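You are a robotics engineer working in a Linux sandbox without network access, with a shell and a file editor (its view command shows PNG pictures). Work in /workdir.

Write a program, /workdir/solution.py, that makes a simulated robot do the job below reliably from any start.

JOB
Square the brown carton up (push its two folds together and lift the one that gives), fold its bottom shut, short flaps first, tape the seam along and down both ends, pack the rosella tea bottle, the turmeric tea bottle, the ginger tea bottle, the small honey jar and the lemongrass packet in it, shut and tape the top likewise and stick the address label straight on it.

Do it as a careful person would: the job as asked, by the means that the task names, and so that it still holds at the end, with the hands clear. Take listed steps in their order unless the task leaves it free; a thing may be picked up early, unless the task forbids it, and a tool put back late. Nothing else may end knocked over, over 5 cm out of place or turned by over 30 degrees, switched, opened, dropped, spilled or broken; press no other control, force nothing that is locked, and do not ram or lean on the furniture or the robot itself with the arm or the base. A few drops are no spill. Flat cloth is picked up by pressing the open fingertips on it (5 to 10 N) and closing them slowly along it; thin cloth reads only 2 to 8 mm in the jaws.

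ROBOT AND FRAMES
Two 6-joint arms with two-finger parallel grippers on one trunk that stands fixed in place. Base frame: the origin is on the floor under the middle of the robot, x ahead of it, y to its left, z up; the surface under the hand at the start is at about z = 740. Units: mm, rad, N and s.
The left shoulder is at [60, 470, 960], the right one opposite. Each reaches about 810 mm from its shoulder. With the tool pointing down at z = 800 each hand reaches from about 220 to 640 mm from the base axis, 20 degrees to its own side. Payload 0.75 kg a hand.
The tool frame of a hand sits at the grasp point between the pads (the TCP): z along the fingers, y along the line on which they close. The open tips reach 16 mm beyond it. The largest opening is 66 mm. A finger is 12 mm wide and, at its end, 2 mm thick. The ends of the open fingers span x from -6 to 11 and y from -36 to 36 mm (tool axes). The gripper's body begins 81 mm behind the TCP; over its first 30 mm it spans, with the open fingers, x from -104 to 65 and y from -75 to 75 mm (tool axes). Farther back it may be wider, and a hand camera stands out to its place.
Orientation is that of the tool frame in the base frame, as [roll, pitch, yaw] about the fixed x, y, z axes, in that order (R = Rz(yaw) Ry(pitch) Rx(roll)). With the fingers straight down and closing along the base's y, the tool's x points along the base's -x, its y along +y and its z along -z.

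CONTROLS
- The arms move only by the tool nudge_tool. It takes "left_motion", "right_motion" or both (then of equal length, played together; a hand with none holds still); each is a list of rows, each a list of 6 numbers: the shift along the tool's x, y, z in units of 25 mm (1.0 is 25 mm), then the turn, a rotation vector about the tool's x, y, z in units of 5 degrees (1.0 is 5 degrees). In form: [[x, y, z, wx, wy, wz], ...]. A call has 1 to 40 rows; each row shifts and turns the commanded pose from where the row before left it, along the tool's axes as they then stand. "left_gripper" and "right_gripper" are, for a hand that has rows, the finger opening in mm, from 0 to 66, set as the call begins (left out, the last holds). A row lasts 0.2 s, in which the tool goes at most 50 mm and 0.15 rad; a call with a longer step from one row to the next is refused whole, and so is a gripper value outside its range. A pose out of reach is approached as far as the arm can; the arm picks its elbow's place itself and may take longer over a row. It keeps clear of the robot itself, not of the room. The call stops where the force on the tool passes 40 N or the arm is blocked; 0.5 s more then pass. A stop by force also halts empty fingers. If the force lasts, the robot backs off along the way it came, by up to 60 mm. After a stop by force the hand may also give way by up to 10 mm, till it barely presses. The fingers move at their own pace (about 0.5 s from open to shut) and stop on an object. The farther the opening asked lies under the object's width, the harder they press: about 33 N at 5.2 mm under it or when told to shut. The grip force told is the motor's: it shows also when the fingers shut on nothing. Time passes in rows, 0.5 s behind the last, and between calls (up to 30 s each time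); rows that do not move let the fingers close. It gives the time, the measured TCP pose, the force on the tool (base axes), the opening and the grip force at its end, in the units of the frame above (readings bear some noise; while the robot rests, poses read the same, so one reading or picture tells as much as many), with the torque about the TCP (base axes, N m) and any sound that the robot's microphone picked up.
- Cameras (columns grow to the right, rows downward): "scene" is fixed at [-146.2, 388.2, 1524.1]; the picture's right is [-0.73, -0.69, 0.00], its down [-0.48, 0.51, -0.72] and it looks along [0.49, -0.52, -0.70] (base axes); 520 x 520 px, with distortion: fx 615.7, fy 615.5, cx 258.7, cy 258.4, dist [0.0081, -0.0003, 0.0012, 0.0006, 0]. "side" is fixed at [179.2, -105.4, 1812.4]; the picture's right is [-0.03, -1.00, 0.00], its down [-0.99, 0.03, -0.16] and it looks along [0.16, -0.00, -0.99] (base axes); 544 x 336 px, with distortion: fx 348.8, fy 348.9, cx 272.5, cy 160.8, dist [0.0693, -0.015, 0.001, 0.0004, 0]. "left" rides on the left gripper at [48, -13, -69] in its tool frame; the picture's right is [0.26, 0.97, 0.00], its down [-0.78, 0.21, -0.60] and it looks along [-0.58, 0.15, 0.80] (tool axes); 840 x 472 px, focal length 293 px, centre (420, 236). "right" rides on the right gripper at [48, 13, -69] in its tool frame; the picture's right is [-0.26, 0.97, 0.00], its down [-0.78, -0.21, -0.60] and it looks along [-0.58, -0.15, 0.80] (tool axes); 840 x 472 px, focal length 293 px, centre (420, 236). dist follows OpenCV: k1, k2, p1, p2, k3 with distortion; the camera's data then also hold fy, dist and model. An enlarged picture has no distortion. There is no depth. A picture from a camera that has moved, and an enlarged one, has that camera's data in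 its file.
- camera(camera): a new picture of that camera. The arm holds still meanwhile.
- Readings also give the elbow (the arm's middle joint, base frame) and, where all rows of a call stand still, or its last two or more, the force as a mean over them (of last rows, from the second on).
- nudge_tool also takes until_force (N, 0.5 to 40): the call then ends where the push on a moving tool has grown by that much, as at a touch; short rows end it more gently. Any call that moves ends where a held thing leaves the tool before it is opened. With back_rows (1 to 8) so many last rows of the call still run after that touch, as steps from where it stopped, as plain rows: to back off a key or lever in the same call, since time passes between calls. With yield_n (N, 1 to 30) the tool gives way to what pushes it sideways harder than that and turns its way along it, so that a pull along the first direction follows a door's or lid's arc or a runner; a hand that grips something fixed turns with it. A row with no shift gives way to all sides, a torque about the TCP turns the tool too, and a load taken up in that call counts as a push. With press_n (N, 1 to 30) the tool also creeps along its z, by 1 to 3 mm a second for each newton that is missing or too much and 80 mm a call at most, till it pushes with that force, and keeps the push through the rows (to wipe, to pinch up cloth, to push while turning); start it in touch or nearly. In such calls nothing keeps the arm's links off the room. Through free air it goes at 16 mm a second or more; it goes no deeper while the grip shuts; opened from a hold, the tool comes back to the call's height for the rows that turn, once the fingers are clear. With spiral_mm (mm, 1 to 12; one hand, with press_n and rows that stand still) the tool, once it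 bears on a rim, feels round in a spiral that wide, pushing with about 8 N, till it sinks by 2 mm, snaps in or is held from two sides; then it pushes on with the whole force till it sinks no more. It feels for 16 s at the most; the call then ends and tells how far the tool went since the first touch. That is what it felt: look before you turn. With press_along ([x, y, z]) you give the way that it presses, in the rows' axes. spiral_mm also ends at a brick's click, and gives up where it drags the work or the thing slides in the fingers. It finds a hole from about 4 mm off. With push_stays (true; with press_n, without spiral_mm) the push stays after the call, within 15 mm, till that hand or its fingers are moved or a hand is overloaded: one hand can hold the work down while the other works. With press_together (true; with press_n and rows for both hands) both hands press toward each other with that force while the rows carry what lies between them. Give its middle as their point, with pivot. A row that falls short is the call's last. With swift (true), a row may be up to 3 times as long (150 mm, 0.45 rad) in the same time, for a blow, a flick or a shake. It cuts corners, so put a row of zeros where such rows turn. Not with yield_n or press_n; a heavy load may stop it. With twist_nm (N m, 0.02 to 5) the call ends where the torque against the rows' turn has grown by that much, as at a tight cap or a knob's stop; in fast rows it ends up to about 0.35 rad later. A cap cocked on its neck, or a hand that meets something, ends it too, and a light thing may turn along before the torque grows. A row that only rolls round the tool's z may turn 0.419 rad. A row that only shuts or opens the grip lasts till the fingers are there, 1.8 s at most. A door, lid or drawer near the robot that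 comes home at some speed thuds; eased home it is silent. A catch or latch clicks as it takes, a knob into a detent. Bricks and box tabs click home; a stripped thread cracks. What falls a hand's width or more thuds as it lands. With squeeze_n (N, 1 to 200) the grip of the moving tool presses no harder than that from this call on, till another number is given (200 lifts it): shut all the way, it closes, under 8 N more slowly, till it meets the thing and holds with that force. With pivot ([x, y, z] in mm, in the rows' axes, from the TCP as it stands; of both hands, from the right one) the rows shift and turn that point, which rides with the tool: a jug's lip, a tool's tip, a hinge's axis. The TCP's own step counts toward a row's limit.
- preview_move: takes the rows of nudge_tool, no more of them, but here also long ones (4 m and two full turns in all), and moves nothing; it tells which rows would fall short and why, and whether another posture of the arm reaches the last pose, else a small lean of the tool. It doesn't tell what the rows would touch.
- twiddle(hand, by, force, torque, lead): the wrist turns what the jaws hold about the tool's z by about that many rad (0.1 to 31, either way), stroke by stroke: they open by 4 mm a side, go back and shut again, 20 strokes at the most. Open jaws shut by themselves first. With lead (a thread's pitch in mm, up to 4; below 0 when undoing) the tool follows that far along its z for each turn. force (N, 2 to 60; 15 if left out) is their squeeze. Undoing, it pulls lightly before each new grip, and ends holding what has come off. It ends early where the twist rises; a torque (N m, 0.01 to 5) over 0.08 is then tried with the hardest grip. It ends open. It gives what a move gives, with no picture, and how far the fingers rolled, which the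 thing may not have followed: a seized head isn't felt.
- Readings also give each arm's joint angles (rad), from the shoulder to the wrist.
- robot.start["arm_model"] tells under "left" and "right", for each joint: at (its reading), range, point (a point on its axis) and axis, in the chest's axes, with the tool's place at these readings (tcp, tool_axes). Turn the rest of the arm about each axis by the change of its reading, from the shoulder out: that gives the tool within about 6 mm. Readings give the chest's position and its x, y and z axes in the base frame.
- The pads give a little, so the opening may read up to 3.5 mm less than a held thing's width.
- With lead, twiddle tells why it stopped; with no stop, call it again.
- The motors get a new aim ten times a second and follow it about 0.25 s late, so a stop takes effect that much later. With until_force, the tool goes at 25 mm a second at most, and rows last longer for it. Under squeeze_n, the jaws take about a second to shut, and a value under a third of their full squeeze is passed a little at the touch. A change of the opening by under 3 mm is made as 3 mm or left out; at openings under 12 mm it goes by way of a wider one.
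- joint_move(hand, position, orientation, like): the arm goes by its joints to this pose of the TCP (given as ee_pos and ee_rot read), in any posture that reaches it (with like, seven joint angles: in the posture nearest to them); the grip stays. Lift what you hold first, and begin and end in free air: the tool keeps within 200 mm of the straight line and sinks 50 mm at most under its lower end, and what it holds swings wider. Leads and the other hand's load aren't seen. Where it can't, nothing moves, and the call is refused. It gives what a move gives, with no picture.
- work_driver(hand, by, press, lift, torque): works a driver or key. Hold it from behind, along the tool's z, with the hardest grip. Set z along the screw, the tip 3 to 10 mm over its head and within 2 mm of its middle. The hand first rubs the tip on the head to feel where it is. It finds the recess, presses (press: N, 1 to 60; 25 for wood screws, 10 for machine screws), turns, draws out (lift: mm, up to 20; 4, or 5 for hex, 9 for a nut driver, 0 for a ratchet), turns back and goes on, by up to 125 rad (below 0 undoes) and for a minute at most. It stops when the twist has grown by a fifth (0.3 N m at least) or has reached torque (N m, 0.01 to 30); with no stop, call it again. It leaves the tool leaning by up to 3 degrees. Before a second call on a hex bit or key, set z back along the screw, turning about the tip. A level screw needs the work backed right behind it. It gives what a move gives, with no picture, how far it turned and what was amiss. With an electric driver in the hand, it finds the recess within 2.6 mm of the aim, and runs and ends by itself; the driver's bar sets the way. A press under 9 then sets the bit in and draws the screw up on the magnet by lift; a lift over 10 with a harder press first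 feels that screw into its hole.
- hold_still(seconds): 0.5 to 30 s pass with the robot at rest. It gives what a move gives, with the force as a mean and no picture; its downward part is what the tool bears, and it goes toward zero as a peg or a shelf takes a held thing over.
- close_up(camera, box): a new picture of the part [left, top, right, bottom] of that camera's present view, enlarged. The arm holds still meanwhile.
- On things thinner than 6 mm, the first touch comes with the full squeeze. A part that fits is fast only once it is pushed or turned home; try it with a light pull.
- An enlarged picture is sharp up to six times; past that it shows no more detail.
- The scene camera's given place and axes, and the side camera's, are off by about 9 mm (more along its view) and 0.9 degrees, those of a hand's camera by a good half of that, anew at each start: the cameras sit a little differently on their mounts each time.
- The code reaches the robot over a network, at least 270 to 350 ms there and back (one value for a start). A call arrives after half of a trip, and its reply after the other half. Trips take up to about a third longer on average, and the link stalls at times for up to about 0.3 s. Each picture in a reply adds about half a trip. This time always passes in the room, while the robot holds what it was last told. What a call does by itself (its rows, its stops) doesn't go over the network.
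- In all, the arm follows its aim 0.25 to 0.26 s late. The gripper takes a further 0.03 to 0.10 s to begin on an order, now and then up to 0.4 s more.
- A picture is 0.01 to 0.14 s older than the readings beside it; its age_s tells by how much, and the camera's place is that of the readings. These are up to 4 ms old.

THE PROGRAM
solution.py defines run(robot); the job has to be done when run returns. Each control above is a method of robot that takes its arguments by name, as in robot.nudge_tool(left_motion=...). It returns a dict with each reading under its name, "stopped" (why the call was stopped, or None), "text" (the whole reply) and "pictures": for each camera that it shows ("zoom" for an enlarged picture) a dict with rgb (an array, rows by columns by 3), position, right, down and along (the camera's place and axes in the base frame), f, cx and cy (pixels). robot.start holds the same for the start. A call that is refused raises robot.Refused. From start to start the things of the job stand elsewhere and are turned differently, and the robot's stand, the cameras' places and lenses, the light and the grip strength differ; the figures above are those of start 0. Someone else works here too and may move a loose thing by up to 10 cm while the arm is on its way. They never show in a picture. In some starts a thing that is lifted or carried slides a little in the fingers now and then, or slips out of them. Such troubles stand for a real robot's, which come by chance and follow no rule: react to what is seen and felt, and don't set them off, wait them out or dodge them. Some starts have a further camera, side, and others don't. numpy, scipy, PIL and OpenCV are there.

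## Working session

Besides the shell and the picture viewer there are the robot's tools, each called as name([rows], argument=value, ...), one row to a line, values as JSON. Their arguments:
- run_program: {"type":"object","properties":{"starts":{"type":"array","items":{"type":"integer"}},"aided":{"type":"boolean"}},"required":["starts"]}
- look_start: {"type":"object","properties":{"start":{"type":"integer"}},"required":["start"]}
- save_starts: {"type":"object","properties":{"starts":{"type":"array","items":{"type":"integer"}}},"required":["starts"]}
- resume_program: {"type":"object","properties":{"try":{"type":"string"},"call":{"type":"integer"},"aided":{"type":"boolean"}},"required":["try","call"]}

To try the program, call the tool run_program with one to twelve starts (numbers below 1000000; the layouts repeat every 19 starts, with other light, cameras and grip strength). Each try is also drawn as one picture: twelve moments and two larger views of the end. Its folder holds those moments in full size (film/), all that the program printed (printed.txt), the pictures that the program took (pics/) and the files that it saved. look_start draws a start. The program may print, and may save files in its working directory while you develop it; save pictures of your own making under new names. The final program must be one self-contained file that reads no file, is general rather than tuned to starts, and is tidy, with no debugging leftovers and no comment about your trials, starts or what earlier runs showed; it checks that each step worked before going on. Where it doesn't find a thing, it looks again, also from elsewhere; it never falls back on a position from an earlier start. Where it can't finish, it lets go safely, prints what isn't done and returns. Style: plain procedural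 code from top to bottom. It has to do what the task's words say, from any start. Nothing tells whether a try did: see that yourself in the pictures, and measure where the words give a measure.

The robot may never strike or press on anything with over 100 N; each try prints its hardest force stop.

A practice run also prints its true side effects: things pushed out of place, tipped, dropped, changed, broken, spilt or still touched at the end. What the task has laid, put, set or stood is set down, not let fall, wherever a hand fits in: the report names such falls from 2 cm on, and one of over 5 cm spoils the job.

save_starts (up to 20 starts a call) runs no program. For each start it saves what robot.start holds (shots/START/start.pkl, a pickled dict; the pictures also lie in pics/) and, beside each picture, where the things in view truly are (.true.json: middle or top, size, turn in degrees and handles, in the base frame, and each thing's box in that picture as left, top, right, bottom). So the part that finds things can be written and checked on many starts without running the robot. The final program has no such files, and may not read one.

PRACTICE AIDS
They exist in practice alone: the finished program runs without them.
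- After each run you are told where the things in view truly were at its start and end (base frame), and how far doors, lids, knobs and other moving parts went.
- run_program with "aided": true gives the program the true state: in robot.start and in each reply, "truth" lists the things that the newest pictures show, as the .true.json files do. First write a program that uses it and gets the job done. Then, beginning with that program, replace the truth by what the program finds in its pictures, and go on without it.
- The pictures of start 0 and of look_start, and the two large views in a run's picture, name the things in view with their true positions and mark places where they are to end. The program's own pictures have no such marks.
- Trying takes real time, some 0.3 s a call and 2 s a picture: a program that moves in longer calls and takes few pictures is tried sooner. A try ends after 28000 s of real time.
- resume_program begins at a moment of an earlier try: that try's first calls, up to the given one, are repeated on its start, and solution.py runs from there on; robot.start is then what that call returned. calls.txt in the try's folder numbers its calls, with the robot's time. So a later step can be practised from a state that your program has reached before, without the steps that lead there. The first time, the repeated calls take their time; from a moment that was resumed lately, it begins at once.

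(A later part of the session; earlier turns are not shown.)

```bash
cd /workdir/dev && cat cal.py see.py room.py find.py
```

```text
def features(view):
    grey = cv2.cvtColor(view["rgb"], cv2.COLOR_RGB2GRAY)
    lit = (cv2.GaussianBlur(grey, (0, 0), 4) > 70).astype(np.uint8)
    points, d = cv2.SIFT_create(1500, contrastThreshold=0.02, enable_precise_upscale=True).detectAndCompute(grey, lit)
    if len(points) < 2:
        return np.zeros((0, 3)), np.zeros((0, 128))
    return rays(view, [p.pt for p in points]), np.sqrt(d / (d.sum(1, keepdims=True) + 1e-6))


def matches(views):
    """Rows of two views' numbers and the rays along which they see the same spot."""
    found = [features(v) for v in views]
    out = []
    for i, (rays_a, a) in enumerate(found):
        for j, (rays_b, b) in enumerate(found[:i]):
            if len(a) and len(b) and np.linalg.norm(views[i]["T"][:3, 3] - views[j]["T"][:3, 3]) > 40:
                alike = a @ b.T
                n, k = np.arange(len(a)), alike.argmax(1)
                best, mutual = alike[n, k], alike.argmax(0)[k] == n
                alike[n, k] = 0
                good = mutual & (1 - best < 0.64 * (1 - alike.max(1)))
                out.append(np.c_[np.tile([i, j], (good.sum(), 1)), rays_a[good], rays_b[k[good]]])
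    return np.vstack(out)


def corrections(x):
    """Joint zeros and camera mounts for 36 unknowns, each in units of its likely size."""
    x = x.reshape(6, 6)
    zero = {h: x[i] * np.radians([1.0, 0.6, 0.6, 3, 3, 3]) for i, h in enumerate(SHOULDER)}
    size = {"left": 0.5, "right": 0.5, "scene": 1, "side": 1}
    return zero, {c: x[2 + i] * np.repeat([8, rad(0.8)], 3) * k for i, (c, k) in enumerate(size.items())}


def misses(views, pairs, x):
    """By what angle each pair of rays fails to meet, and whether they meet ahead of both cameras."""
    T = np.array([camera_pose(v, *corrections(x)) for v in views])
    A, B = T[pairs[:, 0].astype(int)], T[pairs[:, 1].astype(int)]
    a, b = np.einsum("nij,nj->ni", A[:, :3, :3], pairs[:, 2:5]), np.einsum("nij,nj->ni", B[:, :3, :3], pairs[:, 5:8])
    base = B[:, :3, 3] - A[:, :3, 3]
    na, nb, c = np.cross(base, a), np.cross(base, b), np.cross(a, b)
    depth = np.minimum((nb * c).sum(1), (na * c).sum(1)) / ((c * c).sum(1) + 1e-12)
    return (na * b).sum(1) / np.sqrt((na ** 2 + nb ** 2).sum(1)), depth > 150


def adjust(views):
    """Find the joints' zeros and the cameras' mounts under which all views agree; returns how many rays agree."""
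    x, pairs = np.zeros(36), matches(views)
    miss, ahead = misses(views, pairs, x)
    pairs = pairs[ahead & (np.abs(miss) < 0.15)]
    for scale in (0.05, 0.03, 0.02, 0.012, 0.008, 0.005, 0.003, 0.002, 0.002, 0.0015, 0.0015, 0.0015):
        miss, ahead = misses(views, pairs, x)
        weight = ahead / (1 + (miss / scale) ** 2) / scale / 2
        J = np.array([(misses(views, pairs, x + d)[0] - miss) / 1e-3 for d in np.eye(36) * 1e-3]).T * weight[:, None]
        x -= np.linalg.solve(J.T @ J + np.eye(36), J.T @ (weight * miss) + x)
    G["zero"], G["mount"] = corrections(x)
    for view in views:
        view["T"] = camera_pose(view, G["zero"], G["mount"])
    return int((np.abs(misses(views, pairs, x)[0]) < 0.003).sum())


def tint(view):
    """Log brightness and two log colour ratios of each pixel, less those of the table's wood."""
    c = np.log(view["rgb"].astype(np.float32) + 4)
    return np.dstack([c[..., 1], c[..., 1] - c[..., 0], c[..., 2] - c[..., 1]]) - G["wood"].get(view["camera"], 0)


def sampled(view, image, points):
    """The image's values at a 2-D array of points; NaN outside of it."""
    uv = project(view, points).astype(np.float32)
    return cv2.remap(image, uv[..., 0], uv[..., 1], cv2.INTER_LINEAR, borderValue=(math.nan,) * 3)


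def grid(xs, ys, z, mm):
    x, y = np.meshgrid(np.arange(*xs, mm), np.arange(*ys, mm), indexing="ij")
    return np.dstack([x, y, np.full(x.shape, float(z))])


def learn_wood(views):
    points, found = grid((280, 700), (-500, 330), TABLE, 10), {}
    for view in views:
        c = sampled(view, tint(view), points)
        found.setdefault(view["camera"], []).append(c[c[..., 0] > 4.3])
    G["wood"] = {camera: np.median(np.vstack(c), 0) for camera, c in found.items()}


def ramp(value, none, full):
    return np.clip((value - none) / (full - none), 0, 1)


COLOURS = {
    "wood": lambda l, a, b: ramp(np.hypot(a + 0.02, b), 0.16, 0.08) * ramp(l, -0.8, -0.6),
    "shade": lambda l, a, b: ramp(l, 0.1, -0.7),
    "white": lambda l, a, b: ramp(l, -0.1, 0.15) * ramp(b, 0.12, 0.22) * ramp(a, 0.36, 0.28),
    "gold": lambda l, a, b: ramp(b, -0.15, -0.4) * ramp(a, -0.4, -0.25) * ramp(a, 0.25, 0.15),
    "green": lambda l, a, b: ramp(a - 0.5 * np.maximum(b, 0), 0.1, 0.25) * ramp(b, 0.4, 0.3),
    "blue": lambda l, a, b: ramp(b, 0.42, 0.55) * ramp(a, 0.25, 0.35),
}


def is_robot(c):
    return (c[..., 0] < -0.55) & (np.hypot(c[..., 1] - 0.15, c[..., 2] - 0.35) < 0.25)


def chart(views, colour, points):
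    """How much the points of a level plane show that colour, over all views in which no arm hides them."""
    total, weights = 0, 1e-4
    for view in views:
        c = sampled(view, tint(view), points)
        ray = view["T"][:3, 3] - points
        weight = np.isfinite(c[..., 0]) * np.where(is_robot(c), 0.1, 1) * ray[..., 2] ** 2 / (ray ** 2).sum(-1)
        total, weights = total + weight * COLOURS[colour](*np.nan_to_num(c).transpose(2, 0, 1)), weights + weight
    return (total / weights).astype(np.float32)


def beyond(u, v, centre, half, radius=0):
    """How far points lie outside of a rectangle with rounded corners; below 0 inside."""
    du, dv = np.abs(u - centre[0]) - half[0], np.abs(v - centre[1]) - half[1]
    return np.hypot(np.maximum(du, 0), np.maximum(dv, 0)) + np.minimum(np.maximum(du, dv), 0) - radius


def places(values, points, shapes, yaws=(0,), number=1, allowed=True):
    """The best places (score, frame) for shapes that are high in a chart and low round it."""
    mm = points[1, 0, 0] - points[0, 0, 0]
    n = int(max(math.hypot(*np.abs(c) + h) + r + 12 for c, h, r in shapes) / mm)
    x, y = np.mgrid[-n:n + 1, -n:n + 1] * mm
    scores = []
    for yaw in yaws:
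        u, v = x * math.cos(yaw) + y * math.sin(yaw), y * math.cos(yaw) - x * math.sin(yaw)
        kernel = 0
        for shape in shapes:
            d = beyond(u, v, *shape)
            inner, outer = (d < 0) & (d > -25), (d > 2) & (d < 12)
            kernel = kernel + (inner / inner.sum() - outer / outer.sum()) / len(shapes)
        scores.append(cv2.filter2D(values, -1, kernel, borderType=cv2.BORDER_REPLICATE))
    score, turn, found = np.max(scores, 0) * allowed, np.argmax(scores, 0), []
    for _ in range(number):
        i = np.unravel_index(score.argmax(), score.shape)
        found.append((float(score[i]), pose([*points[i][:2], TABLE], Rz(yaws[turn[i]]))))
        score[np.linalg.norm(points - points[i], axis=-1) < 32] = 0
    return found


def block(xs, ys, zs):
    return np.array([[x, y, z] for x in xs for y in ys for z in zs], float)


def drum(centre, radius, zs):
    a = np.arange(24) * math.pi / 12
    return np.vstack([np.c_[centre[0] + radius * np.cos(a), centre[1] + radius * np.sin(a), np.full(24, z)] for z in zs])


def nudged(T, x):
    """The frame shifted on the table and turned about the upright (degrees)."""
    return pose(T[:3, 3] + [x[0], x[1], 0], Rz(rad(x[2]) if len(x) > 2 else 0) @ T[:3, :3])


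def hidden(eye, points, panels):
    """Which points lie behind one of the panels (rectangles given by their corners)."""
    out = np.zeros(len(points), bool)
    for a, b, c, _ in panels:
        normal = unit(np.cross(b - a, c - a))
        t = ((a - eye) @ normal) / ((points - eye) @ normal + 1e-9)
        hit = eye + t[:, None] * (points - eye) - a
        u, v = hit @ (b - a) / ((b - a) @ (b - a)), hit @ (c - a) / ((c - a) @ (c - a))
        out |= (t > 0) & ((1 - t) * np.linalg.norm(points - eye, axis=1) > 8) & (np.abs(u - 0.5) < 0.52) & (np.abs(v - 0.5) < 0.52)
    return out


def profiles(view, image, model, x, reach, panels):
    """Edge strength across the outlines of a model's convex parts, and how its numbers shift them (mm)."""
    eye, first, spots = view["T"][:3, 3], 0, []
    for part in model(x):
        d = (part - eye) @ axes(part.mean(0) - eye, (1, 0.1, 0.01))
        hull = cv2.convexHull((d[:, :2] / np.maximum(d[:, 2:], 1)).astype(np.float32), returnPoints=False)[:, 0]
        for a, b in zip(hull, np.roll(hull, -1)):
            n = math.ceil(np.linalg.norm(part[a] - part[b]) / 8)
            spots += [(first + a, first + b, (k + 0.5) / n) for k in range(n)]
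        first += len(part)
    a, b, t = np.array(spots).T
    ends = [(c[a.astype(int)], c[b.astype(int)]) for c in (np.vstack(model(x + d)) for d in [0, *np.eye(len(x)) * 0.1])]
    P, *moved = [A + (B - A) * t[:, None] for A, B in ends]
    along = ends[0][1] - ends[0][0]
    along /= np.linalg.norm(along, axis=1, keepdims=True)
    across = np.cross(along, P - eye)
    across /= np.linalg.norm(across, axis=1, keepdims=True)
    lines = P[:, None] + across[:, None] * np.arange(-reach - 2, reach + 2.1, 0.5)[:, None]
    c = np.mean([sampled(view, image, lines + along[:, None] * s) for s in np.linspace(-3, 3, 7)], 0)
    c = cv2.GaussianBlur(c, (5, 1), 1)
    strength = np.linalg.norm(c[:, 6:-2] - c[:, 2:-6], axis=-1)
    seen = np.isfinite(strength[:, 2 * reach]) & ~hidden(eye, P, panels)
    shifts = np.array([((M - P) * across).sum(1) / 0.1 for M in moved]).T
    return np.nan_to_num(strength / (strength + 0.12))[seen], shifts[seen]


def fit(views, model, spans, panels=None, dark=False):
    """The numbers, within their spans, that lay a model's outlines on the views' edges, and how well (0 to 1)."""
    x, spans, score = np.zeros(len(spans)), np.array(spans, float), 0
    steps = np.stack(np.meshgrid(*[np.linspace(-1, 1, (41, 21, 13, 7, 5)[len(x) - 1])] * len(x)), -1).reshape(-1, len(x))
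    images = [tint(view) for view in views]
    for image in [] if dark else images:
        robot = cv2.erode(is_robot(image).astype(np.uint8), np.ones((5, 5), np.uint8))
        image[cv2.dilate(robot, np.ones((11, 11), np.uint8)) > 0] = math.nan
    for share in (1, 0.4, 0.15, 0.06):
        reach = int(4 + 2.5 * share * spans.max())
        found = [profiles(view, image, model, x, reach, panels(x) if panels else []) for view, image in zip(views, images)]
        strength, shifts = np.vstack([f[0] for f in found]), np.vstack([f[1] for f in found])
        if len(strength) < 10:
            return x, 0
        blur = max(0.3, share * np.abs(shifts * spans).mean(0).max() * (steps[1] - steps[0]).max())
        index = np.clip(np.rint(2 * (shifts @ (steps * spans * share).T + reach)).astype(int), 0, 4 * reach)
        scores = np.take_along_axis(cv2.GaussianBlur(strength, (6 * int(blur) + 3, 1), blur), index, 1).mean(0)
        x, score = x + steps[scores.argmax()] * spans * share, scores.max()
    return x, score


def sharpest(views, point, number=20):
    """The views that show a point largest."""
    sizes = [view["K"][0, 0] / at(inv(view["T"]), point)[2] for view in views]
    shown = [np.all(np.abs(project(view, point)[::-1] / view["size"] - 0.5) < 0.48) for view in views]
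    return [views[i] for i in np.argsort(sizes)[::-1] if shown[i] and sizes[i] > 0][:number]


def refined(views, T, parts, spans, **options):
    views = sharpest(views, at(T, np.vstack(parts).mean(0)))
    if not views:
        return T, 0
    x, score = fit(views, lambda x: [at(nudged(T, x), part) for part in parts], spans, **options)
    return nudged(T, x), score


REST = {"left": pose([360, 430, 1000], down(rad(-80), rad(20))), "right": pose([360, -440, 1080], down(rad(80), rad(20)))}


def solid(T, xs, ys, zs, radius=0):
    """A box in a frame, grown by a radius."""
    low, high = np.array([xs, ys, zs], float).T
    return inv(T @ pose((low + high) / 2)), (high - low) / 2, radius


def furnish(near, far):
    """The table, the board behind it and the robot's own stand as obstacles."""
    world, wide = np.eye(4), (-2000, 2000)
    G["room"]["table"] = [solid(world, (near, 2000), wide, (0, TABLE))]
    G["room"]["board"] = [solid(pose([far, 0, TABLE], Ry(rad(12))), (0, 300), (-480, 120), (0, 420))]
    G["room"]["stand"] = [solid(world, (-500, 172), wide, (0, 834))] + [solid(pose(p), (0, 0), (0, 0), (-130, -20), 88) for p in SHOULDER.values()]


def hand_balls(hand, opening):
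    """Balls (x, y, z, radius) in the tool's axes that cover a hand and its wrist."""
    balls = [(51, -13 if hand == "left" else 13, -82, 18), (30, 0, -98, 14), (-58, 0, -118, 29), (-88, 0, -118, 29),
             (0, 0, -130, 42), (0, 0, -165, 42), (0, 0, -200, 47)]
    balls += [(x, y, -88, 15) for x in (-12, 12) for y in np.linspace(-62, 62, 7)]
    for z in (13, 5, -6, -20, -38, -60):
        r = 0.2 * (16 - z) + 1.5
        wide = 6 + 0.34 * (16 - z) - r
        balls += [(x, side * (opening / 2 + r - 1), z, r) for side in (-1, 1) for x in (-wide, wide)]
    return np.array(balls, float)


def carried(T, balls):
    return np.c_[at(T, balls[:, :3]), balls[:, 3]]


def arm_balls(hand, q, opening):
    T, elbow, wrist = fk(hand, q)
    forearm = np.c_[np.linspace(wrist, elbow, 7)[1:], np.full(6, 42)]
    return np.vstack([carried(T, hand_balls(hand, opening)), forearm])


def distance(balls, solids):
    """The least gap between balls and solids."""
    if not solids:
        return 1000.0
    frames, halves, radii = (np.array(column) for column in zip(*solids))
    d = np.abs(balls[:, :3] @ frames[:, :3, :3].transpose(0, 2, 1) + frames[:, None, :3, 3]) - halves[:, None]
    return float((np.linalg.norm(np.maximum(d, 0), axis=2) + np.minimum(d.max(2), 0) - radii[:, None] - balls[:, 3]).min())


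def obstacles(*without):
    return [s for name, solids in G["room"].items() if not name.startswith(without) for s in solids]


def posture(hand, T, flip=False):
    """Joint angles for a pose that lies well within the arm's reach, else None."""
    q = ik(hand, T, flip)
    if q is None or np.linalg.norm(at(T, [0, 0, -HAND]) - SHOULDER[hand]) > 599 or abs(q[4]) < 0.15:
        return None
    return q if within(q - G["zero"][hand], 0.06) else None


def room_for(hand, poses, opening, solids, load=None):
    """The least gap that the arm and its load keep at these poses; -1000 if one is out of reach."""
    postures = [posture(hand, T) for T in poses]
    if any(q is None for q in postures) or (len(poses) > 1 and np.abs(np.diff(postures, axis=0)).max() > 2.5):
        return -1000.0
    balls = [arm_balls(hand, q, opening) for q in postures] + ([] if load is None else [carried(T, load) for T in poses])
    return distance(np.vstack(balls), solids)


def route(hand, start, goal):
    """Joint angles at which to stop on a free way to the goal."""
    other = "left" if hand == "right" else "right"
    solids, others = obstacles(), arm_balls(other, joints(other), gap(other))

    def room(q):
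        balls = arm_balls(hand, q, gap(hand))
        apart = np.linalg.norm(balls[:, None, :3] - others[:, :3], axis=2) - balls[:, 3:] - others[:, 3]
        return min(distance(balls, solids), apart.min() - 25)

    ends = [(fk(hand, q)[0][:3, 3], room(q)) for q in (start, goal)]

    def free(q):
        need = min(25, *(gap_ + 0.15 * np.linalg.norm(fk(hand, q)[0][:3, 3] - p) for p, gap_ in ends)) - 4
        return within(q - G["zero"][hand], 0.01) and room(q) > need

    chance = np.random.default_rng(0)
    for spread in np.linspace(0, 0.7, 1500):
        vias = [start + (goal - start) * t + chance.normal(0, spread, 6) for t in (0.25, 0.75)] if spread else []
        legs = list(zip([start] + vias, vias + [goal]))
        if all(free(q) and q[2] > 0.45 for q in vias) and all(
                free(q) for a, b in legs for q in np.linspace(a, b, 3 + int(np.abs(b - a).max() / 0.05))[1:-1]):
            return [q for a, b in legs for q in np.linspace(a, b, 2 + int((np.abs(b - a) * [1, 1, 1, 0.8, 1, 0.3]).max() / 0.9))[1:]]
    raise Trouble(f"the {hand} hand finds no free way")


def set_grip(hand, opening, **options):
    return rel(hand, [0, 0, 0], grip=opening, rest=3, **options)


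def go(hand, T, opening=None, flip=False):
    """Take an empty hand to a pose by a free way, its fingers set first."""
    if opening is not None and abs(gap(hand) - opening) > 2:
        set_grip(hand, opening, squeeze_n=200)
    goal = ik(hand, T, flip)
    if goal is None:
        raise Trouble(f"the {hand} hand cannot reach {np.round(T[:3, 3])}")
    for q in route(hand, joints(hand), goal):
        swing(hand, q)


def rest(*hands):
    for hand in hands or SHOULDER:
        if np.abs(G["aim"][hand] - REST[hand]).max() > 0.01:
            go(hand, REST[hand], 66)


def withdraw(*hands):
    """Back the hands out along their fingers and upward, as far as they can."""
    for hand in hands:
        back = -G["aim"][hand][:3, 2]
        for shift in (40 * back + 30 * Z, 40 * back, 20 * back):
            if ik(hand, shifted(G["aim"][hand], shift)) is not None:
                rel(hand, shift, step=10)
                break


def tip_at(point, R, end=(4, 0, 16)):
    """The pose with the fingers' ends at a point."""
    return pose(np.asarray(point, float) - R @ end, R)


def bearing(hand, point):
    return math.atan2(point[1] - SHOULDER[hand][1], point[0] - SHOULDER[hand][0])


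GOODS = {
    "jar": {"colour": "gold", "half": (0, 0), "radius": 25, "height": 64, "width": 48, "top": drum((0, 0), 23, (53, 63))},
    "packet": {"colour": "green", "half": (40, 22.5), "radius": 0, "height": 60, "width": 45, "top": block((-40, 40), (-22.5, 22.5), (0, 60))},
    "bottle": {"colour": "white", "half": (0, 0), "radius": 20, "height": 111, "width": 30, "top": drum((0, 0), 15.2, (95, 110.5))},
}
SLOTS = [block(xs, (-41.2, -36.8), (11.5,)) for xs in ((67, 139), (-139, -67))]
GUN = [drum((36, 8.5), 54, (-23, 24.5)), drum((36, 8.5), 36, (26, 26.5)), drum((141.5, -50.5), 12, (-26, 26)), block((-153, -24), (-28, -6), (-14, 14))]
LABEL = block((-57, 57), (-38, 38), (0,))
WHOLE = ((150, 800), (-780, 480))


def heading_of(T):
    return math.atan2(T[1, 0], T[0, 0])


def wrapped(angle, period=2 * math.pi):
    return (angle + period / 2) % period - period / 2


def find_table(views):
    """The table's near and left edges and the foot of the board behind it."""
    points = grid(*WHOLE, TABLE, 5)
    wood = cv2.medianBlur((chart(views, "wood", points) > 0.4).astype(np.uint8), 7) > 0
    xs, ys = points[:, 0, 0], points[0, :, 1]
    near = np.median(xs[wood[:, (ys > -450) & (ys < 300)].argmax(0)])
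    left = np.median(ys[::-1][wood[(xs > near) & (xs < 650), ::-1].argmax(1)])
    behind = ~wood[xs > 520][:, (ys > -330) & (ys < -110)]
    behind[-1] = True
    far = np.percentile(xs[xs > 520][behind.argmax(0)], 30)
    G["table"] = {"near": near, "left": left, "far": far}
    furnish(near, far)


def on_table(points, margin=0):
    x, y, edge = points[..., 0], points[..., 1], G["table"]
    return (x > edge["near"] + margin) & (y < edge["left"] - margin) & ((x < edge["far"] - margin) | (y > 120))


def find_flat(views):
    """The flat carton's frame: under the middle of its lowest wall, x away from the robot, y toward the left fold."""
    points = grid(*WHOLE, TABLE + 10, 2.5)
    shade = chart(views, "shade", points)
    shade[~on_table(points, 5)] = np.median(shade)
    shapes, found = [((0, -75), (140, 185), 0), ((103, -40), (36, 2), 1), ((-103, -40), (36, 2), 1)], []
    for _, rough in places(np.minimum(shade, 0.45), points, shapes[:1], np.radians(np.arange(-70, 71, 2)), 3):
        near = np.linalg.norm(points - rough[:3, 3], axis=-1) < 30
        _, F = places(shade, points, shapes, heading_of(rough) + np.radians(np.arange(-5, 5.1)), allowed=near)[0]
        found.append(refined(views, F, SLOTS, (15, 8, 4)))
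    F, edges = max(found, key=lambda f: f[1])
    note("flat", [round(f[1], 2) for f in found], show_frame(F))  #D
    if edges < 0.66:
        return None
    G["room"]["flat"] = [solid(F, (-141, 141), (-260, 110), (0, 12))]
    return F


def find_gun(views):
    """The lying gun's frame: at its middle, x from the handle to the nose."""
    points = grid(WHOLE[0], (-800, -150), TABLE + 50, 2.5)
    shapes = [((36, 8.5), (0, 0), 36), ((-88, -17), (64, 11), 0)]
    score, K = places(chart(views, "blue", points), points, shapes, np.radians(np.arange(0, 360, 2)))[0]
    K, edges = refined(views, shifted(K, [0, 0, 29]), GUN, (5, 5, 4), dark=True)
    note("gun", round(score, 2), round(edges, 2), show_frame(K))  #D
    if score < 0.45:
        return None
    G["room"]["gun"] = [solid(K, (36, 36), (8.5, 8.5), (-29, 0), 40), solid(K, (-6, 78), (-34, 51), (-29, 29)), solid(K, (-18, 90), (-8, 25), (-29, 29)),
                        solid(K, (20, 52), (-46, 63), (-29, 29)), solid(K, (60, 154), (-63, -15), (-29, 29)), solid(K, (-153, 0), (-29, -5), (-29, 16))]
    return K


def find_label(views):
    """The frame of the label on its feeder: at its middle, x from its free end into the feeder."""
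    points = grid(WHOLE[0], (-250, 480), TABLE + 75, 2.5)
    white = chart(views, "white", points) * on_table(points)
    score, L = places(white, points, [((0, 0), (57, 38), 0)], np.radians(np.arange(-80, 81, 2)))[0]
    L, edges = refined(views, shifted(L, [0, 0, 75]), [LABEL], (5, 5, 3), dark=True)
    note("label", round(score, 2), round(edges, 2), show_frame(L))  #D
    if score < 0.5:
        return None
    G["room"]["feeder"] = [solid(L, (-33, 85), (-60, 60), (-75, 0))]
    G["room"]["label"] = [solid(L, (-53, 0), (-35, 35), (-2, 0))]
    return L


def spots_of(views, kind, xs, ys, number):
    """The likeliest places (score, frame) of a kind of goods, by the colour of its top."""
    good = GOODS[kind]
    points = grid(xs, ys, TABLE + good["height"] - 5, 2)
    values = chart(views, good["colour"], points)
    if kind == "packet":
        return places(values, points, [((0, 0), good["half"], 0)], np.radians(np.arange(0, 180, 5)), number)
    return places(values, points, [((0, 0), (0, 0), good["top"][0, 0])], number=number)


def pinned(views, kind, T, span=4):
    return refined(views, T, [GOODS[kind]["top"]], (span, span, 6) if kind == "packet" else (span, span))[0]


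def stand_good(name, T):
    good = GOODS[name.split()[0]]
    (a, b), r = good["half"], good["radius"]
    G["goods"][name] = T
    G["room"][name] = [solid(T, (-a, a), (-b, b), (0, good["height"] - 0.65 * r), r)]


def find_goods(views):
    """The frames of the goods that are still to be packed, if all of them are seen."""
    taken, complete = [], True
    for kind in ("bottle", "jar", "packet"):
        names = [name for name in G["goods"] if name.startswith(kind)]
        spots = spots_of(views, kind, (G["table"]["near"] - 20, 720), (-330, G["table"]["left"] + 20), 8) if names else []
        note(kind, [round(s, 2) for s, T in spots[:len(names) + 2]])  #D
        for name in names:
            fair = [T for score, T in spots if score > 0.42 and on_table(T[:3, 3]) and all(np.linalg.norm(T[:3, 3] - p) > 34 for p in taken)
                    and distance(np.array([[*T[:2, 3], TABLE + 30, 0]]), G["room"].get("gun", []) + G["room"].get("feeder", []) + G["room"].get("inside", [])) > 8]
            complete = complete and bool(fair)
            if fair:
                taken.append(fair[0][:3, 3])
                stand_good(name, pinned(views, kind, fair[0]))
    return G["goods"] if complete else None


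def panels_of(B, shear, flaps, depth):
    """The four walls and four upper flaps (+x, -x, +y, -y; degrees inward) of the carton whose rim has the frame B."""
    walls, leaves = [], []
    for ends, angle, drop in zip((((1, -1), (1, 1)), ((-1, 1), (-1, -1)), ((1, 1), (-1, 1)), ((-1, -1), (1, -1))), np.radians(flaps), (0, 0, 3.5, 3.5)):
        a, b = (np.array([78.5 * sx * math.cos(rad(shear)), 113.5 * sy + 78.5 * sx * math.sin(rad(shear)), -drop]) for sx, sy in ends)
        walls.append(at(B, [a, b, a - Z * (depth - drop), b - Z * (depth - drop)]))
        along = unit(b - a)
        inward = np.cross(Z, along)
        lift = (inward * (1 - math.cos(angle)) + Z * math.sin(angle)) * 1.75
        a, b, leaf = a + 4 * along + lift, b - 4 * along + lift, 75 * (Z * math.cos(angle) + inward * math.sin(angle))
        leaves.append(at(B, [a, b, a + leaf, b + leaf]))
    return walls + leaves


def place_carton(**state):
    carton = G.setdefault("carton", {})
    carton.update(state)
    G["room"]["carton"] = []
    for a, b, c, _ in panels_of(**carton):
        frame = pose(a, axes(np.cross(b - a, c - a), b - a))
        G["room"]["carton"].append(solid(frame, (0, np.linalg.norm(b - a)), (0, np.linalg.norm(c - a)), (0, 0), 2))
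    G["room"]["inside"] = [solid(carton["B"], (-78, 78), (-113, 113), (-carton["depth"], -60))]


def fit_carton(views, span, flap_span):
    """Refine the carton's place, shear and flaps; returns how well its edges agree with the views."""
    B, shear, flaps, depth = (G["carton"][key] for key in ("B", "shear", "flaps", "depth"))
    flaps = np.array(flaps, float)

    def body(x):
        return panels_of(nudged(B, x), shear + x[3], flaps, depth)

    x, score = fit(views, lambda x: body(x)[:8 if flap_span == 0 else 4], (span, span, span / 2.5, 4), body)
    B, shear = nudged(B, x), shear + x[3]
    for i in range(4 if flap_span else 0):
        def leaves(x):
            return panels_of(B, shear, flaps + np.eye(4)[i] * x[0], depth)

        turn, edges = fit(views, lambda x: [leaves(x)[4 + i]], (flap_span,), leaves)
        flaps[i] += turn[0] if edges > 0.35 else 0
    x, score = fit(views, body, (4, 4, 2, 2), body)
    place_carton(B=nudged(B, x), shear=shear + x[3], flaps=flaps)
    return score
```

```bash
cd /workdir/dev && cat s1.py s2.py
```

```text
TOUR = {
    "left": [
        (0.68, -0.02, 1.79, 0, 1.37, 0.16), (1.12, 0.3, 0.87, 0.07, 2.04, 0.69), (-0.26, 0.4, 1.69, 0.63, 1.96, -0.51),
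        (1.22, 0.1, 0.98, -0.69, 1.53, -2.04), (1.07, 0.07, 2.42, -1.96, 0.99, 0.02), (0.84, 0.75, 0.78, -0.29, 1.87, -1.54),
        (0.96, 0.26, 1.87, -0.58, 0.39, -1.32), (0.68, -0.45, 2.53, 0.41, 0.43, -1.86), (-0.51, -0.35, 2.54, 1.03, 0.96, -2.21),
        (-0.51, 0.25, 2.14, 0.76, 1.8, -2.19), (-0.28, 0.46, 1.74, 1.08, 1.59, -1.65), (0.39, -0.24, 2.44, 1.7, 1.16, -0.75),
        (0.98, 0.13, 2.01, 0.9, 0.49, 0.06), (0.55, -0.77, 2.46, 1.4, 0.55, 0.25), (0.8, 0.26, 2.02, 1.68, 0.51, -0.47),
        (-0.59, -0.4, 2.54, 1.09, 1.65, 0.91), (-0.28, -0.21, 2.68, 1.83, 0.6, 1.63), (1.17, -0.15, 1.43, -0.42, 1.12, 2.44),
        (0.42, 0.66, 0.68, 1.16, 1.83, 1.59)],
    "right": [
        (0.68, -0.02, 1.79, 0, 1.37, 0.16), (1.2, 0.17, 1, -0.45, 1.93, 0.12), (1.07, 0.03, 2.05, -1.82, 0.54, -1.25),
        (1.22, 0.36, 1.58, -0.69, 1.35, -0.95), (-0.3, 0.47, 1.44, 0.62, 1.98, -1.09), (-0.54, -0.68, 2.5, 0.55, 0.89, -1.82),
        (-0.34, -0.64, 1.97, 0.75, 1.42, -2.53), (1.16, 0.24, 0.83, -0.76, 1.53, -1.84), (1.16, 0.46, 0.74, -1.01, 1.97, -1.91),
        (-0.8, -0.09, 2.57, 1, 1.52, -0.68), (-0.7, -0.08, 2.64, 1.38, 1.49, -0.31), (-0.7, -0.48, 2.26, 1.06, 1.76, 0.57),
        (0.61, 0.37, 1.85, 1.62, 0.62, 0.03), (0.68, -0.51, 2.28, 1.46, 0.35, 0.96), (-0.7, -0.2, 2.5, 0.9, 1.15, 2.37),
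        (0.83, -0.58, 2.36, 0.04, 0.78, 1.68), (0.85, 0.11, 2.09, -0.89, 0.34, 2.59), (0.51, -0.62, 2.02, 0.69, 0.76, 1.08),
        (0.09, 0.36, 0.77, 1.4, 1.92, 1.84)],
}
LOOKOUTS = [("right", pose([400, -600, 1020], down(rad(80), rad(-10)))), ("left", pose([330, 130, 1080], down(rad(-50), rad(-10)))),
            ("right", pose([330, -170, 1130], down(rad(50), rad(10)))), ("left", pose([400, 300, 1040], down(rad(-20), rad(-15))))]


def views_of(point, radius, hands=SHOULDER):
    return [close_view(camera, point, radius) for camera in G["fixed"]] + [picture(hand) for hand in hands]


def calibrate():
    """Show the hands' cameras the table from many postures and correct the arms' readings by them."""
    furnish(175, 560)
    G["room"]["unknown"] = [solid(np.eye(4), (0, 900), (-900, 600), (TABLE, 870))]
    for hand in SHOULDER if tool("left")[1, 3] < -tool("right")[1, 3] else ("right", "left"):
        go(hand, fk(hand, TOUR[hand][0])[0], 66)
    views = []
    for stop in zip(*TOUR.values()):
        move(*[between(hand, G["aim"][hand], fk(hand, q)[0], 30)[1:] for hand, q in zip(TOUR, stop)], step=36, turn=0.12)
        views += [picture(hand) for hand in SHOULDER]
    go(*LOOKOUTS[0])
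    views.append(picture("right"))
    rest()
    for camera in ("scene", "side"):
        try:
            views.append(picture(camera))
            G["fixed"][camera] = views[-1]
        except Trouble:
            pass
    views += views_of([650, -200, 850], 300) + views_of([400, 50, 770], 300, ()) + views_of([380, -400, 750], 300, ())
    agreeing = adjust(views)
    note("calibrated", agreeing, {h: np.degrees(z).round(1) for h, z in G["zero"].items()})  #D
    if agreeing < 300:
        raise Trouble("the cameras' pictures do not agree")
    G["aim"] = {hand: tool(hand) for hand in SHOULDER}
    learn_wood(views)
    find_table(views)
    return views


def sought(finder, what, views):
    """What a finder makes of the views; where it finds nothing, the hands look from elsewhere too."""
    for hand, lookout in LOOKOUTS + [(None, None)]:
        found = finder(views)
        keep(what, views)  #D
        if found is not None:
            rest()
            return found
        if hand:
            rest(*[h for h in SHOULDER if h != hand])
            go(hand, lookout, 66)
            views = views + [picture(hand)]
    raise Trouble(f"the {what} cannot be seen")


def survey():
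    views = calibrate()
    G["goods"] = dict.fromkeys(["jar", "packet", "bottle 1", "bottle 2", "bottle 3"])
    G["gun"], G["label"] = sought(find_gun, "tape gun", views), sought(find_label, "label", views)
    G["flat"] = sought(find_flat, "flat carton", views)
    sought(find_goods, "goods", views)
    del G["room"]["unknown"]
    G["work"] = pose([max(355, G["table"]["near"] + 105), -160, TABLE], Rz(rad(68)))
    fit_frame()  #D


def look_for_goods():
    rest()
    sought(find_goods, "goods", views_of([400, 80, 790], 330))
    audit_goods()  #D


def kind_of(name):
    return GOODS[name.split()[0]]


def good_balls(name):
    """Balls that cover a good, in its own frame."""
    good = kind_of(name)
    r = good["radius"] or 27
    return np.array([(x, 0, z, r) for x in (-good["half"][0] / 2, good["half"][0] / 2) for z in np.linspace(r - 4, good["height"] - r, 4)])


def opening_for(name):
    return min(65, kind_of(name)["width"] + 19)


def grips(hand, name, depth, leans=(0, 12, 24, 36, 48), along=0, T=None, without=()):
    """Poses in which the hand can take a good by its top, the best first."""
    T, solids, found = G["goods"][name] if T is None else T, obstacles(name, "table", *without), []
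    radial = bearing(hand, T[:3, 3])
    for heading in heading_of(T) + np.array([0, math.pi]) if name == "packet" else radial + np.radians(np.arange(-120, 121, 15)):
        for lean in leans:
            P = pose(T[:3, 3] + Rz(heading) @ [along, 0, kind_of(name)["height"] - depth], down(heading, rad(lean)))
            room = room_for(hand, [raised(P, h) for h in (0, 20, 45, 80)], opening_for(name), solids)
            if room > 4:
                found.append((abs(wrapped(heading - radial)) * 2 + lean / 8 - min(room, 18), P))
    return [P for _, P in sorted(found, key=lambda f: f[0])]


def take(hand, name, P):
    """Close on a good after a last look at it; returns the hand's pose in the good's frame."""
    T, good, kind = G["goods"][name], kind_of(name), name.split()[0]
    above = TABLE + good["height"] + 26 - P[2, 3]
    go(hand, raised(P, 80), opening_for(name))
    offset = settle(hand, raised(P, above), (1, 1, 0), 1.5)
    view = picture(hand)
    score, seen = spots_of([view], kind, *(T[:2, 3:] + [-64, 64]), 1)[0]
    seen = pinned([view], kind, seen)
    shift, turn = seen[:3, 3] - T[:3, 3], wrapped(heading_of(seen) - heading_of(T), math.pi) * (kind == "packet")
    note("last look", name, round(score, 2), shift[:2], round(deg(turn), 1)); keep("last " + name, [view])  #D
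    if score < 0.3 or np.linalg.norm(shift) > 7 or abs(turn) > rad(8):
        raise Trouble(f"the {kind} is not where it was")
    T, P = nudged(T, [*shift[:2], deg(turn)]), nudged(T, [*shift[:2], deg(turn)]) @ inv(T) @ P
    mv(hand, [raised(shifted(P, offset), above - 6), shifted(P, offset)], step=6)
    rel(hand, [0, 0, 0], grip=0, rest=6, squeeze_n=22)
    st("took " + name, [hand])  #D
    if abs(gap(hand) - good["width"]) > 6:
        set_grip(hand, opening_for(name))
        raise Trouble(f"the {kind} is not in the jaws")
    return inv(T) @ tool(hand)


def set_down(hand, Q, opening):
    """Lower what the hand holds till it stands, open gently and rise off it."""
    mv(hand, raised(Q, 12), step=12)
    mv(hand, raised(Q, -1.5), step=3)
    st("set", [hand])  #D
    width = gap(hand)
    rel(hand, [0, 0, 0], grip=0, rest=4, squeeze_n=3)
    set_grip(hand, min(66, width + 5))
    set_grip(hand, opening)
    mv(hand, raised(Q, 40), step=8)


def carry_path(hand, name, P, spot):
    """The lowest free way on which a good, held in pose P, gets to a spot; None if there is none."""
    T, solids, width = G["goods"][name], obstacles(name, "table"), kind_of(name)["width"]
    Q, load = spot @ inv(T) @ P, carried(inv(P) @ T, good_balls(name))
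    if room_for(hand, [raised(Q, h) for h in (0, 20, 45, 80)], opening_for(name), solids) < 6:
        return None
    need = min(15, room_for(hand, [P], width, solids, load) - 2, room_for(hand, [Q], width, solids, load) - 2)
    for lift in (30, 90, 135):
        path = between(hand, raised(P, lift), raised(Q, lift), 12)
        if room_for(hand, [raised(P, lift / 2)] + path + [raised(Q, lift / 2)], width, solids, load) > need:
            return path + [Q]
    return None


def transfer_plan(hand, name, spots):
    for P in grips(hand, name, 7)[:12]:
        for spot in spots:
            path = carry_path(hand, name, P, spot)
            if path:
                return P, path, spot
    raise Trouble(f"no way is free for the {name.split()[0]}")


def transfer(hand, name, spots):
    """Stand a good on the first of the spots that the hand can take it to."""
    P, path, spot = transfer_plan(hand, name, spots)
    note("transfer", name, show_frame(G["goods"][name]), "->", show_frame(spot), "lift", round(path[0][2, 3] - P[2, 3]), "lean", round(deg(math.acos(-P[2, 2]))))  #D
    Q = spot @ take(hand, name, P)
    try:
        rel(hand, [0, 0, path[0][2, 3] - P[2, 3]], step=10)
        mv(hand, path[1:-1], step=15)
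        set_down(hand, Q, opening_for(name))
    except Trouble:
        st("trouble", [hand]); audit_goods(True)  #D
        if abs(gap(hand) - kind_of(name)["width"]) < 6:
            withdraw(hand)
            mv(hand, path[0], step=12)
            set_down(hand, P, opening_for(name))
        raise
    stand_good(name, spot)
    mv(hand, raised(Q, 80))
    audit_goods(True)  #D


def free_spots(name, xs, ys, cost, busy):
    """Frames, the cheapest first, in which a good would stand clear of the other things and of the busy balls."""
    solids, T, found = obstacles(name, "table"), G["goods"][name], []
    points = grid(xs, ys, TABLE, 15).reshape(-1, 3)
    for p in points[on_table(points, 45)]:
        column = np.array([(*p[:2], TABLE + z, 44 if name == "packet" else 25) for z in (25, 55, 85)])
        room = distance(column, solids)
        if room > 15 and not in_the_way(name, pose(p), busy, 22 + 22 * (name == "packet")):
            found.append((cost(p) - min(room, 50), p))
    turns = np.radians([0, 45, -45, 90, -90])
    return [pose(p, Rz(turn) @ T[:3, :3]) for _, p in sorted(found, key=lambda f: f[0])[:40] for turn in turns]


def in_the_way(name, T, busy, margin):
    good = kind_of(name)
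    (a, b), r = good["half"], good["radius"]
    return len(busy) > 0 and distance(busy, [solid(T, (-a, a), (-b, b), (0, good["height"] - 0.65 * r), r)]) < margin


def first_to_move(name):
    """The good itself if the left hand gets at it, else the one that keeps the hand from it."""
    near = sorted(G["goods"], key=lambda n: np.linalg.norm(G["goods"][n][:3, 3] - G["goods"][name][:3, 3]))
    free = [n for n in near if grips("left", n, 7)]
    return next((n for n in free if grips("left", name, 7, without=[n])), (free + near)[0])


def make_room(busy):
    """Stand the goods that are in the way of the coming moves aside."""
    for _ in range(12):
        names = [name for name, T in G["goods"].items() if in_the_way(name, T, busy, 14)]
        if not names:
            return
        name = first_to_move(max(names, key=lambda n: G["goods"][n][1, 3] + 1000 * bool(grips("left", n, 7))))
        start = G["goods"][name][:3, 3]
        try:
            transfer("left", name, free_spots(name, (200, 600), (60, 440), lambda p: 0.08 * np.linalg.norm(p - start), busy))
            if len(names) > 1:
                continue
        except Trouble as why:
            note("TROUBLE", why)  #D
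            withdraw("left")
        look_for_goods()
    raise Trouble("the goods cannot be stood aside")


CORNER = (-6, 0, 16)
# Opening of the tube and tilt of its lowest wall, lean of the left and the right hand (degrees), squeeze (N), share of the way made.
SQUEEZE = ((30, 4, 18, 22, 14, 0.13), (45, 6, 28, 20, 11, 0.33), (60, 6, 40, 20, 8, 0.57), (75, 6, 46, 20, 6, 0.8), (84, 4, 50, 20, 5, 1))
OVERBEND = 140
WALLS, STILTS, UPRIGHT = 131, 207, 138


def folds(opening, tilt):
    """The left and the right fold in the flat carton's frame."""
    a, c = rad(tilt), rad(opening - tilt)
    return np.array([0, 220 * math.cos(a) - 110, 220 * math.sin(a)]), np.array([0, -150 * math.cos(c) - 110, 150 * math.sin(c)])


def fold_hands(F, points, leans, turn):
    """Both hands, fingers shut, with their leading corners at two points of the carton's frame."""
    return [F @ tip_at(p, down(heading, rad(lean)), CORNER) for p, lean, heading in zip(points, leans, (rad(turn - 90), rad(90)))]


def lying_frame(F, shear):
    """The rim's frame of the opened tube that lies in the flat carton's frame F."""
    return F @ pose([-WALLS / 2, 78.5 * math.sin(rad(shear)), 78.5 * math.cos(rad(shear))], Ry(-math.pi / 2))


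def tube_balls(B, shear):
    panels = panels_of(B, shear, (0, 0, 0, 0), STILTS)
    return np.array([[*(a + (b - a) * u + (c - a) * v), 3] for a, b, c, _ in panels for u in np.linspace(0, 1, 9) for v in np.linspace(0, 1, 5)])


def flat_balls(F):
    points = grid((-140, 141), (-260, 111), 8, 20).reshape(-1, 3) + [0, 5, 0]
    return np.c_[at(F, points), np.full(len(points), 6)]


def fixtures():
    return obstacles("table", "flat", "carton", "inside", *GOODS)


def opened_poses(F0, F1, turn):
    """Both hands' poses from the flat carton in F0 to the opened tube in F1."""
    first = fold_hands(F0, ([0, 115, 2], [0, -270, 2]), (12, 22), turn)
    later = [fold_hands(blend(F0, F1, share), folds(opening, tilt), leans, turn) for opening, tilt, *leans, _, share in SQUEEZE]
    return list(zip([raised(T, 60) for T in first], first, *later))


def pinch_pose(B, tilt=0, back=0):
    """The left hand on the free edge of the upper long flap."""
    R = Ry(rad(tilt)) @ axes([0, -math.sin(rad(40)), -math.cos(rad(40))], Y)
    return B @ pose([76.8, 45, 65], R) @ pose([0, 0, -back])


def tipped(B, degrees):
    """The lying tube's frame when it is tipped over its far lower edge."""
    edge = B @ pose([-78.5, 0, -STILTS])
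    return edge @ pose([0, 0, 0], Ry(rad(degrees))) @ inv(edge) @ B


def standing_path(B):
    """The tube's frames from tipped up to standing at the work place, with the most room that the left arm's reach allows."""
    middle, best = pose([0, 0, -WALLS / 2]), (-1000, None)
    first, last, yaw = tipped(B, 25) @ middle, raised(G["work"], STILTS) @ middle, math.atan2(-B[0, 1], B[1, 1])
    for late in (1, 2, 4, 0.5):
        path = []
        for s in np.linspace(0, 1, 13)[1:]:
            tip = rad(25 + 65 * min(1, s * 1.2))
            C = pose(blend(first, last, s)[:3, 3], Rz(yaw + (heading_of(G["work"]) - yaw) * s ** late) @ Ry(tip - math.pi / 2))
            C[2, 3] = TABLE + 141.5 * math.sin(tip) + 78.5 * math.cos(tip) + 18
            wrist = at(pinch_pose(C @ inv(middle)), [0, 0, -HAND]) - SHOULDER["left"]
            C[:2, 3] -= unit(wrist[:2]) * max(0, np.linalg.norm(wrist[:2]) - math.sqrt(594 ** 2 - wrist[2] ** 2))
            path.append(C @ inv(middle))
        room = min(distance(np.vstack([tube_balls(C, 0) for C in path]), fixtures()), room_for("left", [pinch_pose(C) for C in path], 4, fixtures()))
        best = max(best, (min(room, 25), path), key=lambda b: b[0])
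    return best


def squaring_plan():
    """Where the flat carton is best opened, where the tube is to end, and how the left hand is turned for it."""
    solids, nearest, ends, starts = fixtures(), max(322, G["table"]["near"] + 95), [], []
    for x in nearest + np.array([0, 15, 30]):
        for y in range(-290, -209, 10):
            for turn in (0, 15, 30):
                F = pose([x, y, TABLE])
                left, right = opened_poses(F, F, turn)
                room = min(room_for("left", left[-1:], 0, solids), room_for("right", right[-1:], 0, solids),
                           distance(tube_balls(lying_frame(F, OVERBEND - 90), OVERBEND - 90), solids),
                           room_for("left", [pinch_pose(lying_frame(shifted(F, [0, -10, 0]), -4), 25, back) for back in (0, 50)], 36, solids) + 10)
                ends.append((min(room, 20) - turn / 15 - abs(y + 240) / 20 - (x - nearest) / 30, F, turn))
    _, F1, turn = max(ends, key=lambda e: e[0])
    for x in nearest + np.arange(-5, 80, 10):
        for y in range(-250, -69, 10):
            F = pose([x, y, TABLE])
            room = min(flat_room(F, F1, turn), 2 + min(flat_room(shifted(F, d), F1, turn) for d in ([8, -8, 0], [0, 10, 0])))
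            starts.append((min(room, 20) - abs(x - F1[0, 3]) / 20 - np.linalg.norm(F[:3, 3] - G["flat"][:3, 3]) / 40, F))
    note("plan", round(max(e[0] for e in ends), 1), round(max(s[0] for s in starts), 1), show_frame(max(starts, key=lambda s: s[0])[1]), show_frame(F1), turn)  #D
    return max(starts, key=lambda s: s[0])[1], F1, turn


def flat_room(F0, F1, turn):
    solids, (left, right) = fixtures(), opened_poses(F0, F1, turn)
    return min(distance(flat_balls(F0), solids) + 4, room_for("left", left[:4], 0, solids), room_for("right", right[:4], 0, solids))


def drag_path(F, goal):
    """Frames through which the flat carton slides to the goal; it only turns while it slides."""
    solids, best = fixtures(), (-1000, None)
    need = 220 * abs(wrapped(heading_of(goal) - heading_of(F)))
    for dx in range(-90, 91, 30):
        for dy in range(-90, 91, 30):
            via = shifted(blend(F, goal, 0.5), [dx, dy, 0])
            path = [blend(a, b, t) for a, b in ((F, via), (via, goal)) for t in (0.25, 0.5, 0.75, 1)]
            spots = np.array([at(C, [0, -130, 0]) for C in [F] + path])
            length = np.linalg.norm(np.diff(spots, axis=0), axis=1).sum()
            room = min(distance(np.vstack([flat_balls(C) for C in path[1:]]), solids), spots[:, 0].min() - G["table"]["near"] - 70)
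            best = max(best, (min(room, 15) - abs(length - need) / 25, path), key=lambda b: b[0])
    return best[1]


def busy_balls(plan):
    """Balls that cover the room which opening the carton, standing it up and working on it take."""
    F0, F1, turn = plan
    F, B = G["flat"], raised(G["work"], UPRIGHT)
    drag = [] if fit_to_open(F, plan) else drag_path(F, F0)
    left = list(opened_poses(F0 if drag else F, F1, turn)[0]) + [pivot_pose(raised(G["work"], 92), back) for back in (0, 35)]
    balls = [flat_balls(C) for C in drag] + [arm_balls("left", ik("left", T), 0) for T in left]
    balls += [tube_balls(C, 0) for C in standing_path(lying_frame(F1, 0))[1]] + [tube_balls(lying_frame(F1, OVERBEND - 90), OVERBEND - 90)]
    return np.vstack(balls + [[(*at(B, [120, y, -70]), 45) for y in range(-100, 101, 40)]])


def fit_to_open(F, plan):
    _, F1, turn = plan
    return abs(heading_of(F)) < rad(7) and -32 < F[0, 3] - F1[0, 3] < 80 and flat_room(F, F1, turn) > min(8, flat_room(*plan) - 5)


def look_for_flat():
    rest()
    G["flat"] = sought(find_flat, "flat carton", views_of(at(G["flat"], [0, -75, 0]), 300))
    audit_carton("flat")  #D


def drag(goal):
    """Slide the flat carton toward the goal under the right hand's open fingertips."""
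    F = G["flat"]
    R = F[:3, :3].T @ down(bearing("right", at(F, [0, -130, 0])))
    go("right", F @ tip_at([0, -130, 60], R), 66)
    mv("right", F @ tip_at([0, -130, 22], R), step=12)
    mv("right", F @ tip_at([0, -130, 9], R), step=3)
    rel("right", [0, 0, 0], push=[0, 0, -8], rest=3)
    mv("right", [C @ tip_at([0, -130, 9], R) for C in drag_path(F, goal)], push=[0, 0, -8], step=6, turn=0.03)
    st("dragged", ["right"])  #D
    rel("right", [0, 0, 0], rest=2)
    rel("right", [0, 0, 60], step=10)
    G["flat"] = goal
    look_for_flat()


def touch(hand, T, depth):
    """Lower onto the table, which is expected in pose T; returns the pose in which the hand lies on it."""
    mv(hand, raised(T, 14), step=15)
    mv(hand, raised(T, -depth), step=3)
    return raised(T, tool(hand)[2, 3] - T[2, 3])


def open_tube(F1, turn):
    """Push the two folds together, lift the right one, and bend the tube past square so that it stays so."""
    F, R = G["flat"], G["flat"][:3, :3]
    left, right = fold_hands(F, ([0, 115, 0], [0, -270, 0]), (12, 22), turn)
    go("left", raised(left, 60), 0)
    go("right", raised(right, 60), 0)
    left, right = raised(touch("left", left, 4), -2), raised(touch("right", right, 2), 4.5)
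    right = shifted(right, settle("right", shifted(right, R @ [0, 5, 0]), tolerance=0.6) + R @ [0, 22, 0])
    mv("right", right, step=3)
    for push in (9, 18):
        move(left, right, push={"left": R @ [0, -0.85 * push, -7], "right": R @ [0, push, 0]}, rest=2)
    mv("right", shifted(right, R @ [0, 3, 35]), push=R @ [0, 18, 0], step=3)
    st("lifted"); cs()  #D
    offsets = np.array([at(inv(F) @ tool(hand), CORNER) for hand in SHOULDER]) - folds(16.4, 0)
    if abs(offsets[0, 1] - offsets[1, 1] - 4) > 14:
        raise Trouble("the fingertips did not catch the carton's folds")
    for opening, tilt, *leans, push, share in SQUEEZE:
        left, right = fold_hands(blend(F, F1, share), offsets + folds(opening, tilt), leans, turn)
        squeeze = unit(at(left, CORNER) - at(right, CORNER)) * push
        move(left, right, push={"left": -squeeze, "right": squeeze}, step=8, turn=0.04)
        st(opening); cs()  #D
    for opening, push in ((88, [0, 4, -12]), (100, [0, 3, -12]), (115, [0, 2, -11]), (OVERBEND, [0, 0, -9]), (115, [0, 0, -4]), (100, [0, 0, -1]), (88, [0, 0, 0])):
        if opening == 100 and push[1]:
            rel("left", [0, 30, 40], step=10)
            rel("left", [0, 75, 110], step=15)
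        mv("right", fold_hands(F1, offsets + folds(opening, 0), (50, 20), turn)[1], push=push, step=8, rest=3 * (opening == OVERBEND))
        st(opening, ["right"]); cs()  #D
    rel("right", [0, -25, 25], step=8)
    del G["room"]["flat"]
    place_carton(B=lying_frame(shifted(F1, offsets.mean(0) * [1, 1, 0]), -2), shear=-2, flaps=(0, 0, 0, 0), depth=STILTS)


def views_from_above(ends, out):
    """Pictures of the carton that the right hand takes from over its ends, and those of the fixed cameras."""
    B, views = G["carton"]["B"], []
    top = max(np.vstack(panels_of(**G["carton"]))[:, 2].max() + 45, B[2, 3] + 110)
    for side in ends:
        spot = at(B, [0, out * side, -50])
        go("right", pose([*spot[:2], top], down(math.atan2(-side * B[1, 1], -side * B[0, 1]), rad(6))), 66)
        views.append(picture("right"))
    return views + views_of(at(B, [0, 0, -50]), 240, ())


def look_at_carton(span, flap_span=0, ends=(1, -1), out=85):
    """Measure the opened carton anew, in a wider search if it is not where it should be; returns the views."""
    views, believed = views_from_above(ends, out), dict(G["carton"])
    keep("carton", views)  #D
    for search in (span, 45, 100):
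        place_carton(**believed)
        score = fit_carton(views, search, flap_span)
        audit_carton(f"carton {score:.2f}")  #D
        if score > 0.36:
            return views
    raise Trouble("the carton is not seen in the shape that it should have")


def square_up():
    plan = squaring_plan()
    for _ in range(7):
        make_room(busy_balls(plan))
        try:
            if not fit_to_open(G["flat"], plan):
                drag(plan[0])
                continue
            open_tube(*plan[1:])
        except Trouble as why:
            note("TROUBLE", why)  #D
            withdraw(*SHOULDER)
            look_for_flat()
            continue
        rest("right", "left")
        look_at_carton(25)
        return
    raise Trouble("the carton does not open")


def stand_up():
    """Pinch the upper bottom flap, turn the tube upright and set it on its top flaps at the work place."""
    B, goal = G["carton"]["B"], raised(G["work"], STILTS)
    room, path = standing_path(B)
    note("standing room", round(room, 1))  #D
    go("left", pinch_pose(B, 25, 50), 36)
    mv("left", pinch_pose(B, 25), step=8)
    rel("left", [0, 0, 0], grip=0, rest=8, squeeze_n=6)
    st("pinch", ["left"]); cs()  #D
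    mv("left", [pinch_pose(tipped(B, a), 25 - a) for a in (5, 10, 15, 20, 25)], step=8)
    set_grip("left", 0, squeeze_n=200)
    st("tipped", ["left"]); cs()  #D
    if not 0.8 < gap("left") < 7:
        raise Trouble("the flap is not in the jaws")
    G["load"]["left"] = (1.1, [0, 0, 110])
    mv("left", [pinch_pose(C) for C in path], step=12, turn=0.07)
    st("carried", ["left"]); cs()  #D
    aim = goal
    for _ in range(3):
        mv("left", pinch_pose(raised(aim, 10)), step=8)
        mv("left", pinch_pose(raised(aim, -2)), step=4)
        place_carton(B=goal, shear=-3)
        look_at_carton(25, ends=[-1])
        seen = G["carton"]["B"]
        if np.linalg.norm(seen[:2, 3] - goal[:2, 3]) < 6 and turn_between(seen, goal) < rad(2.5):
            break
        rel("left", [0, 0, 12], step=4)
        aim = goal @ inv(seen) @ aim
    G["load"]["left"] = None
    set_grip("left", 30)
    mv("left", G["aim"]["left"] @ pose([0, 0, -60]), step=10)
    rest("left")
    look_at_carton(12, 15)


def pivot_pose(C, back=0):
    """The left hand's shut fingertips on the axis about which the carton is turned over."""
    return C @ tip_at([78.5 + back, 0, 10], down(rad(205), rad(52)), (2, 0, 15))
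```

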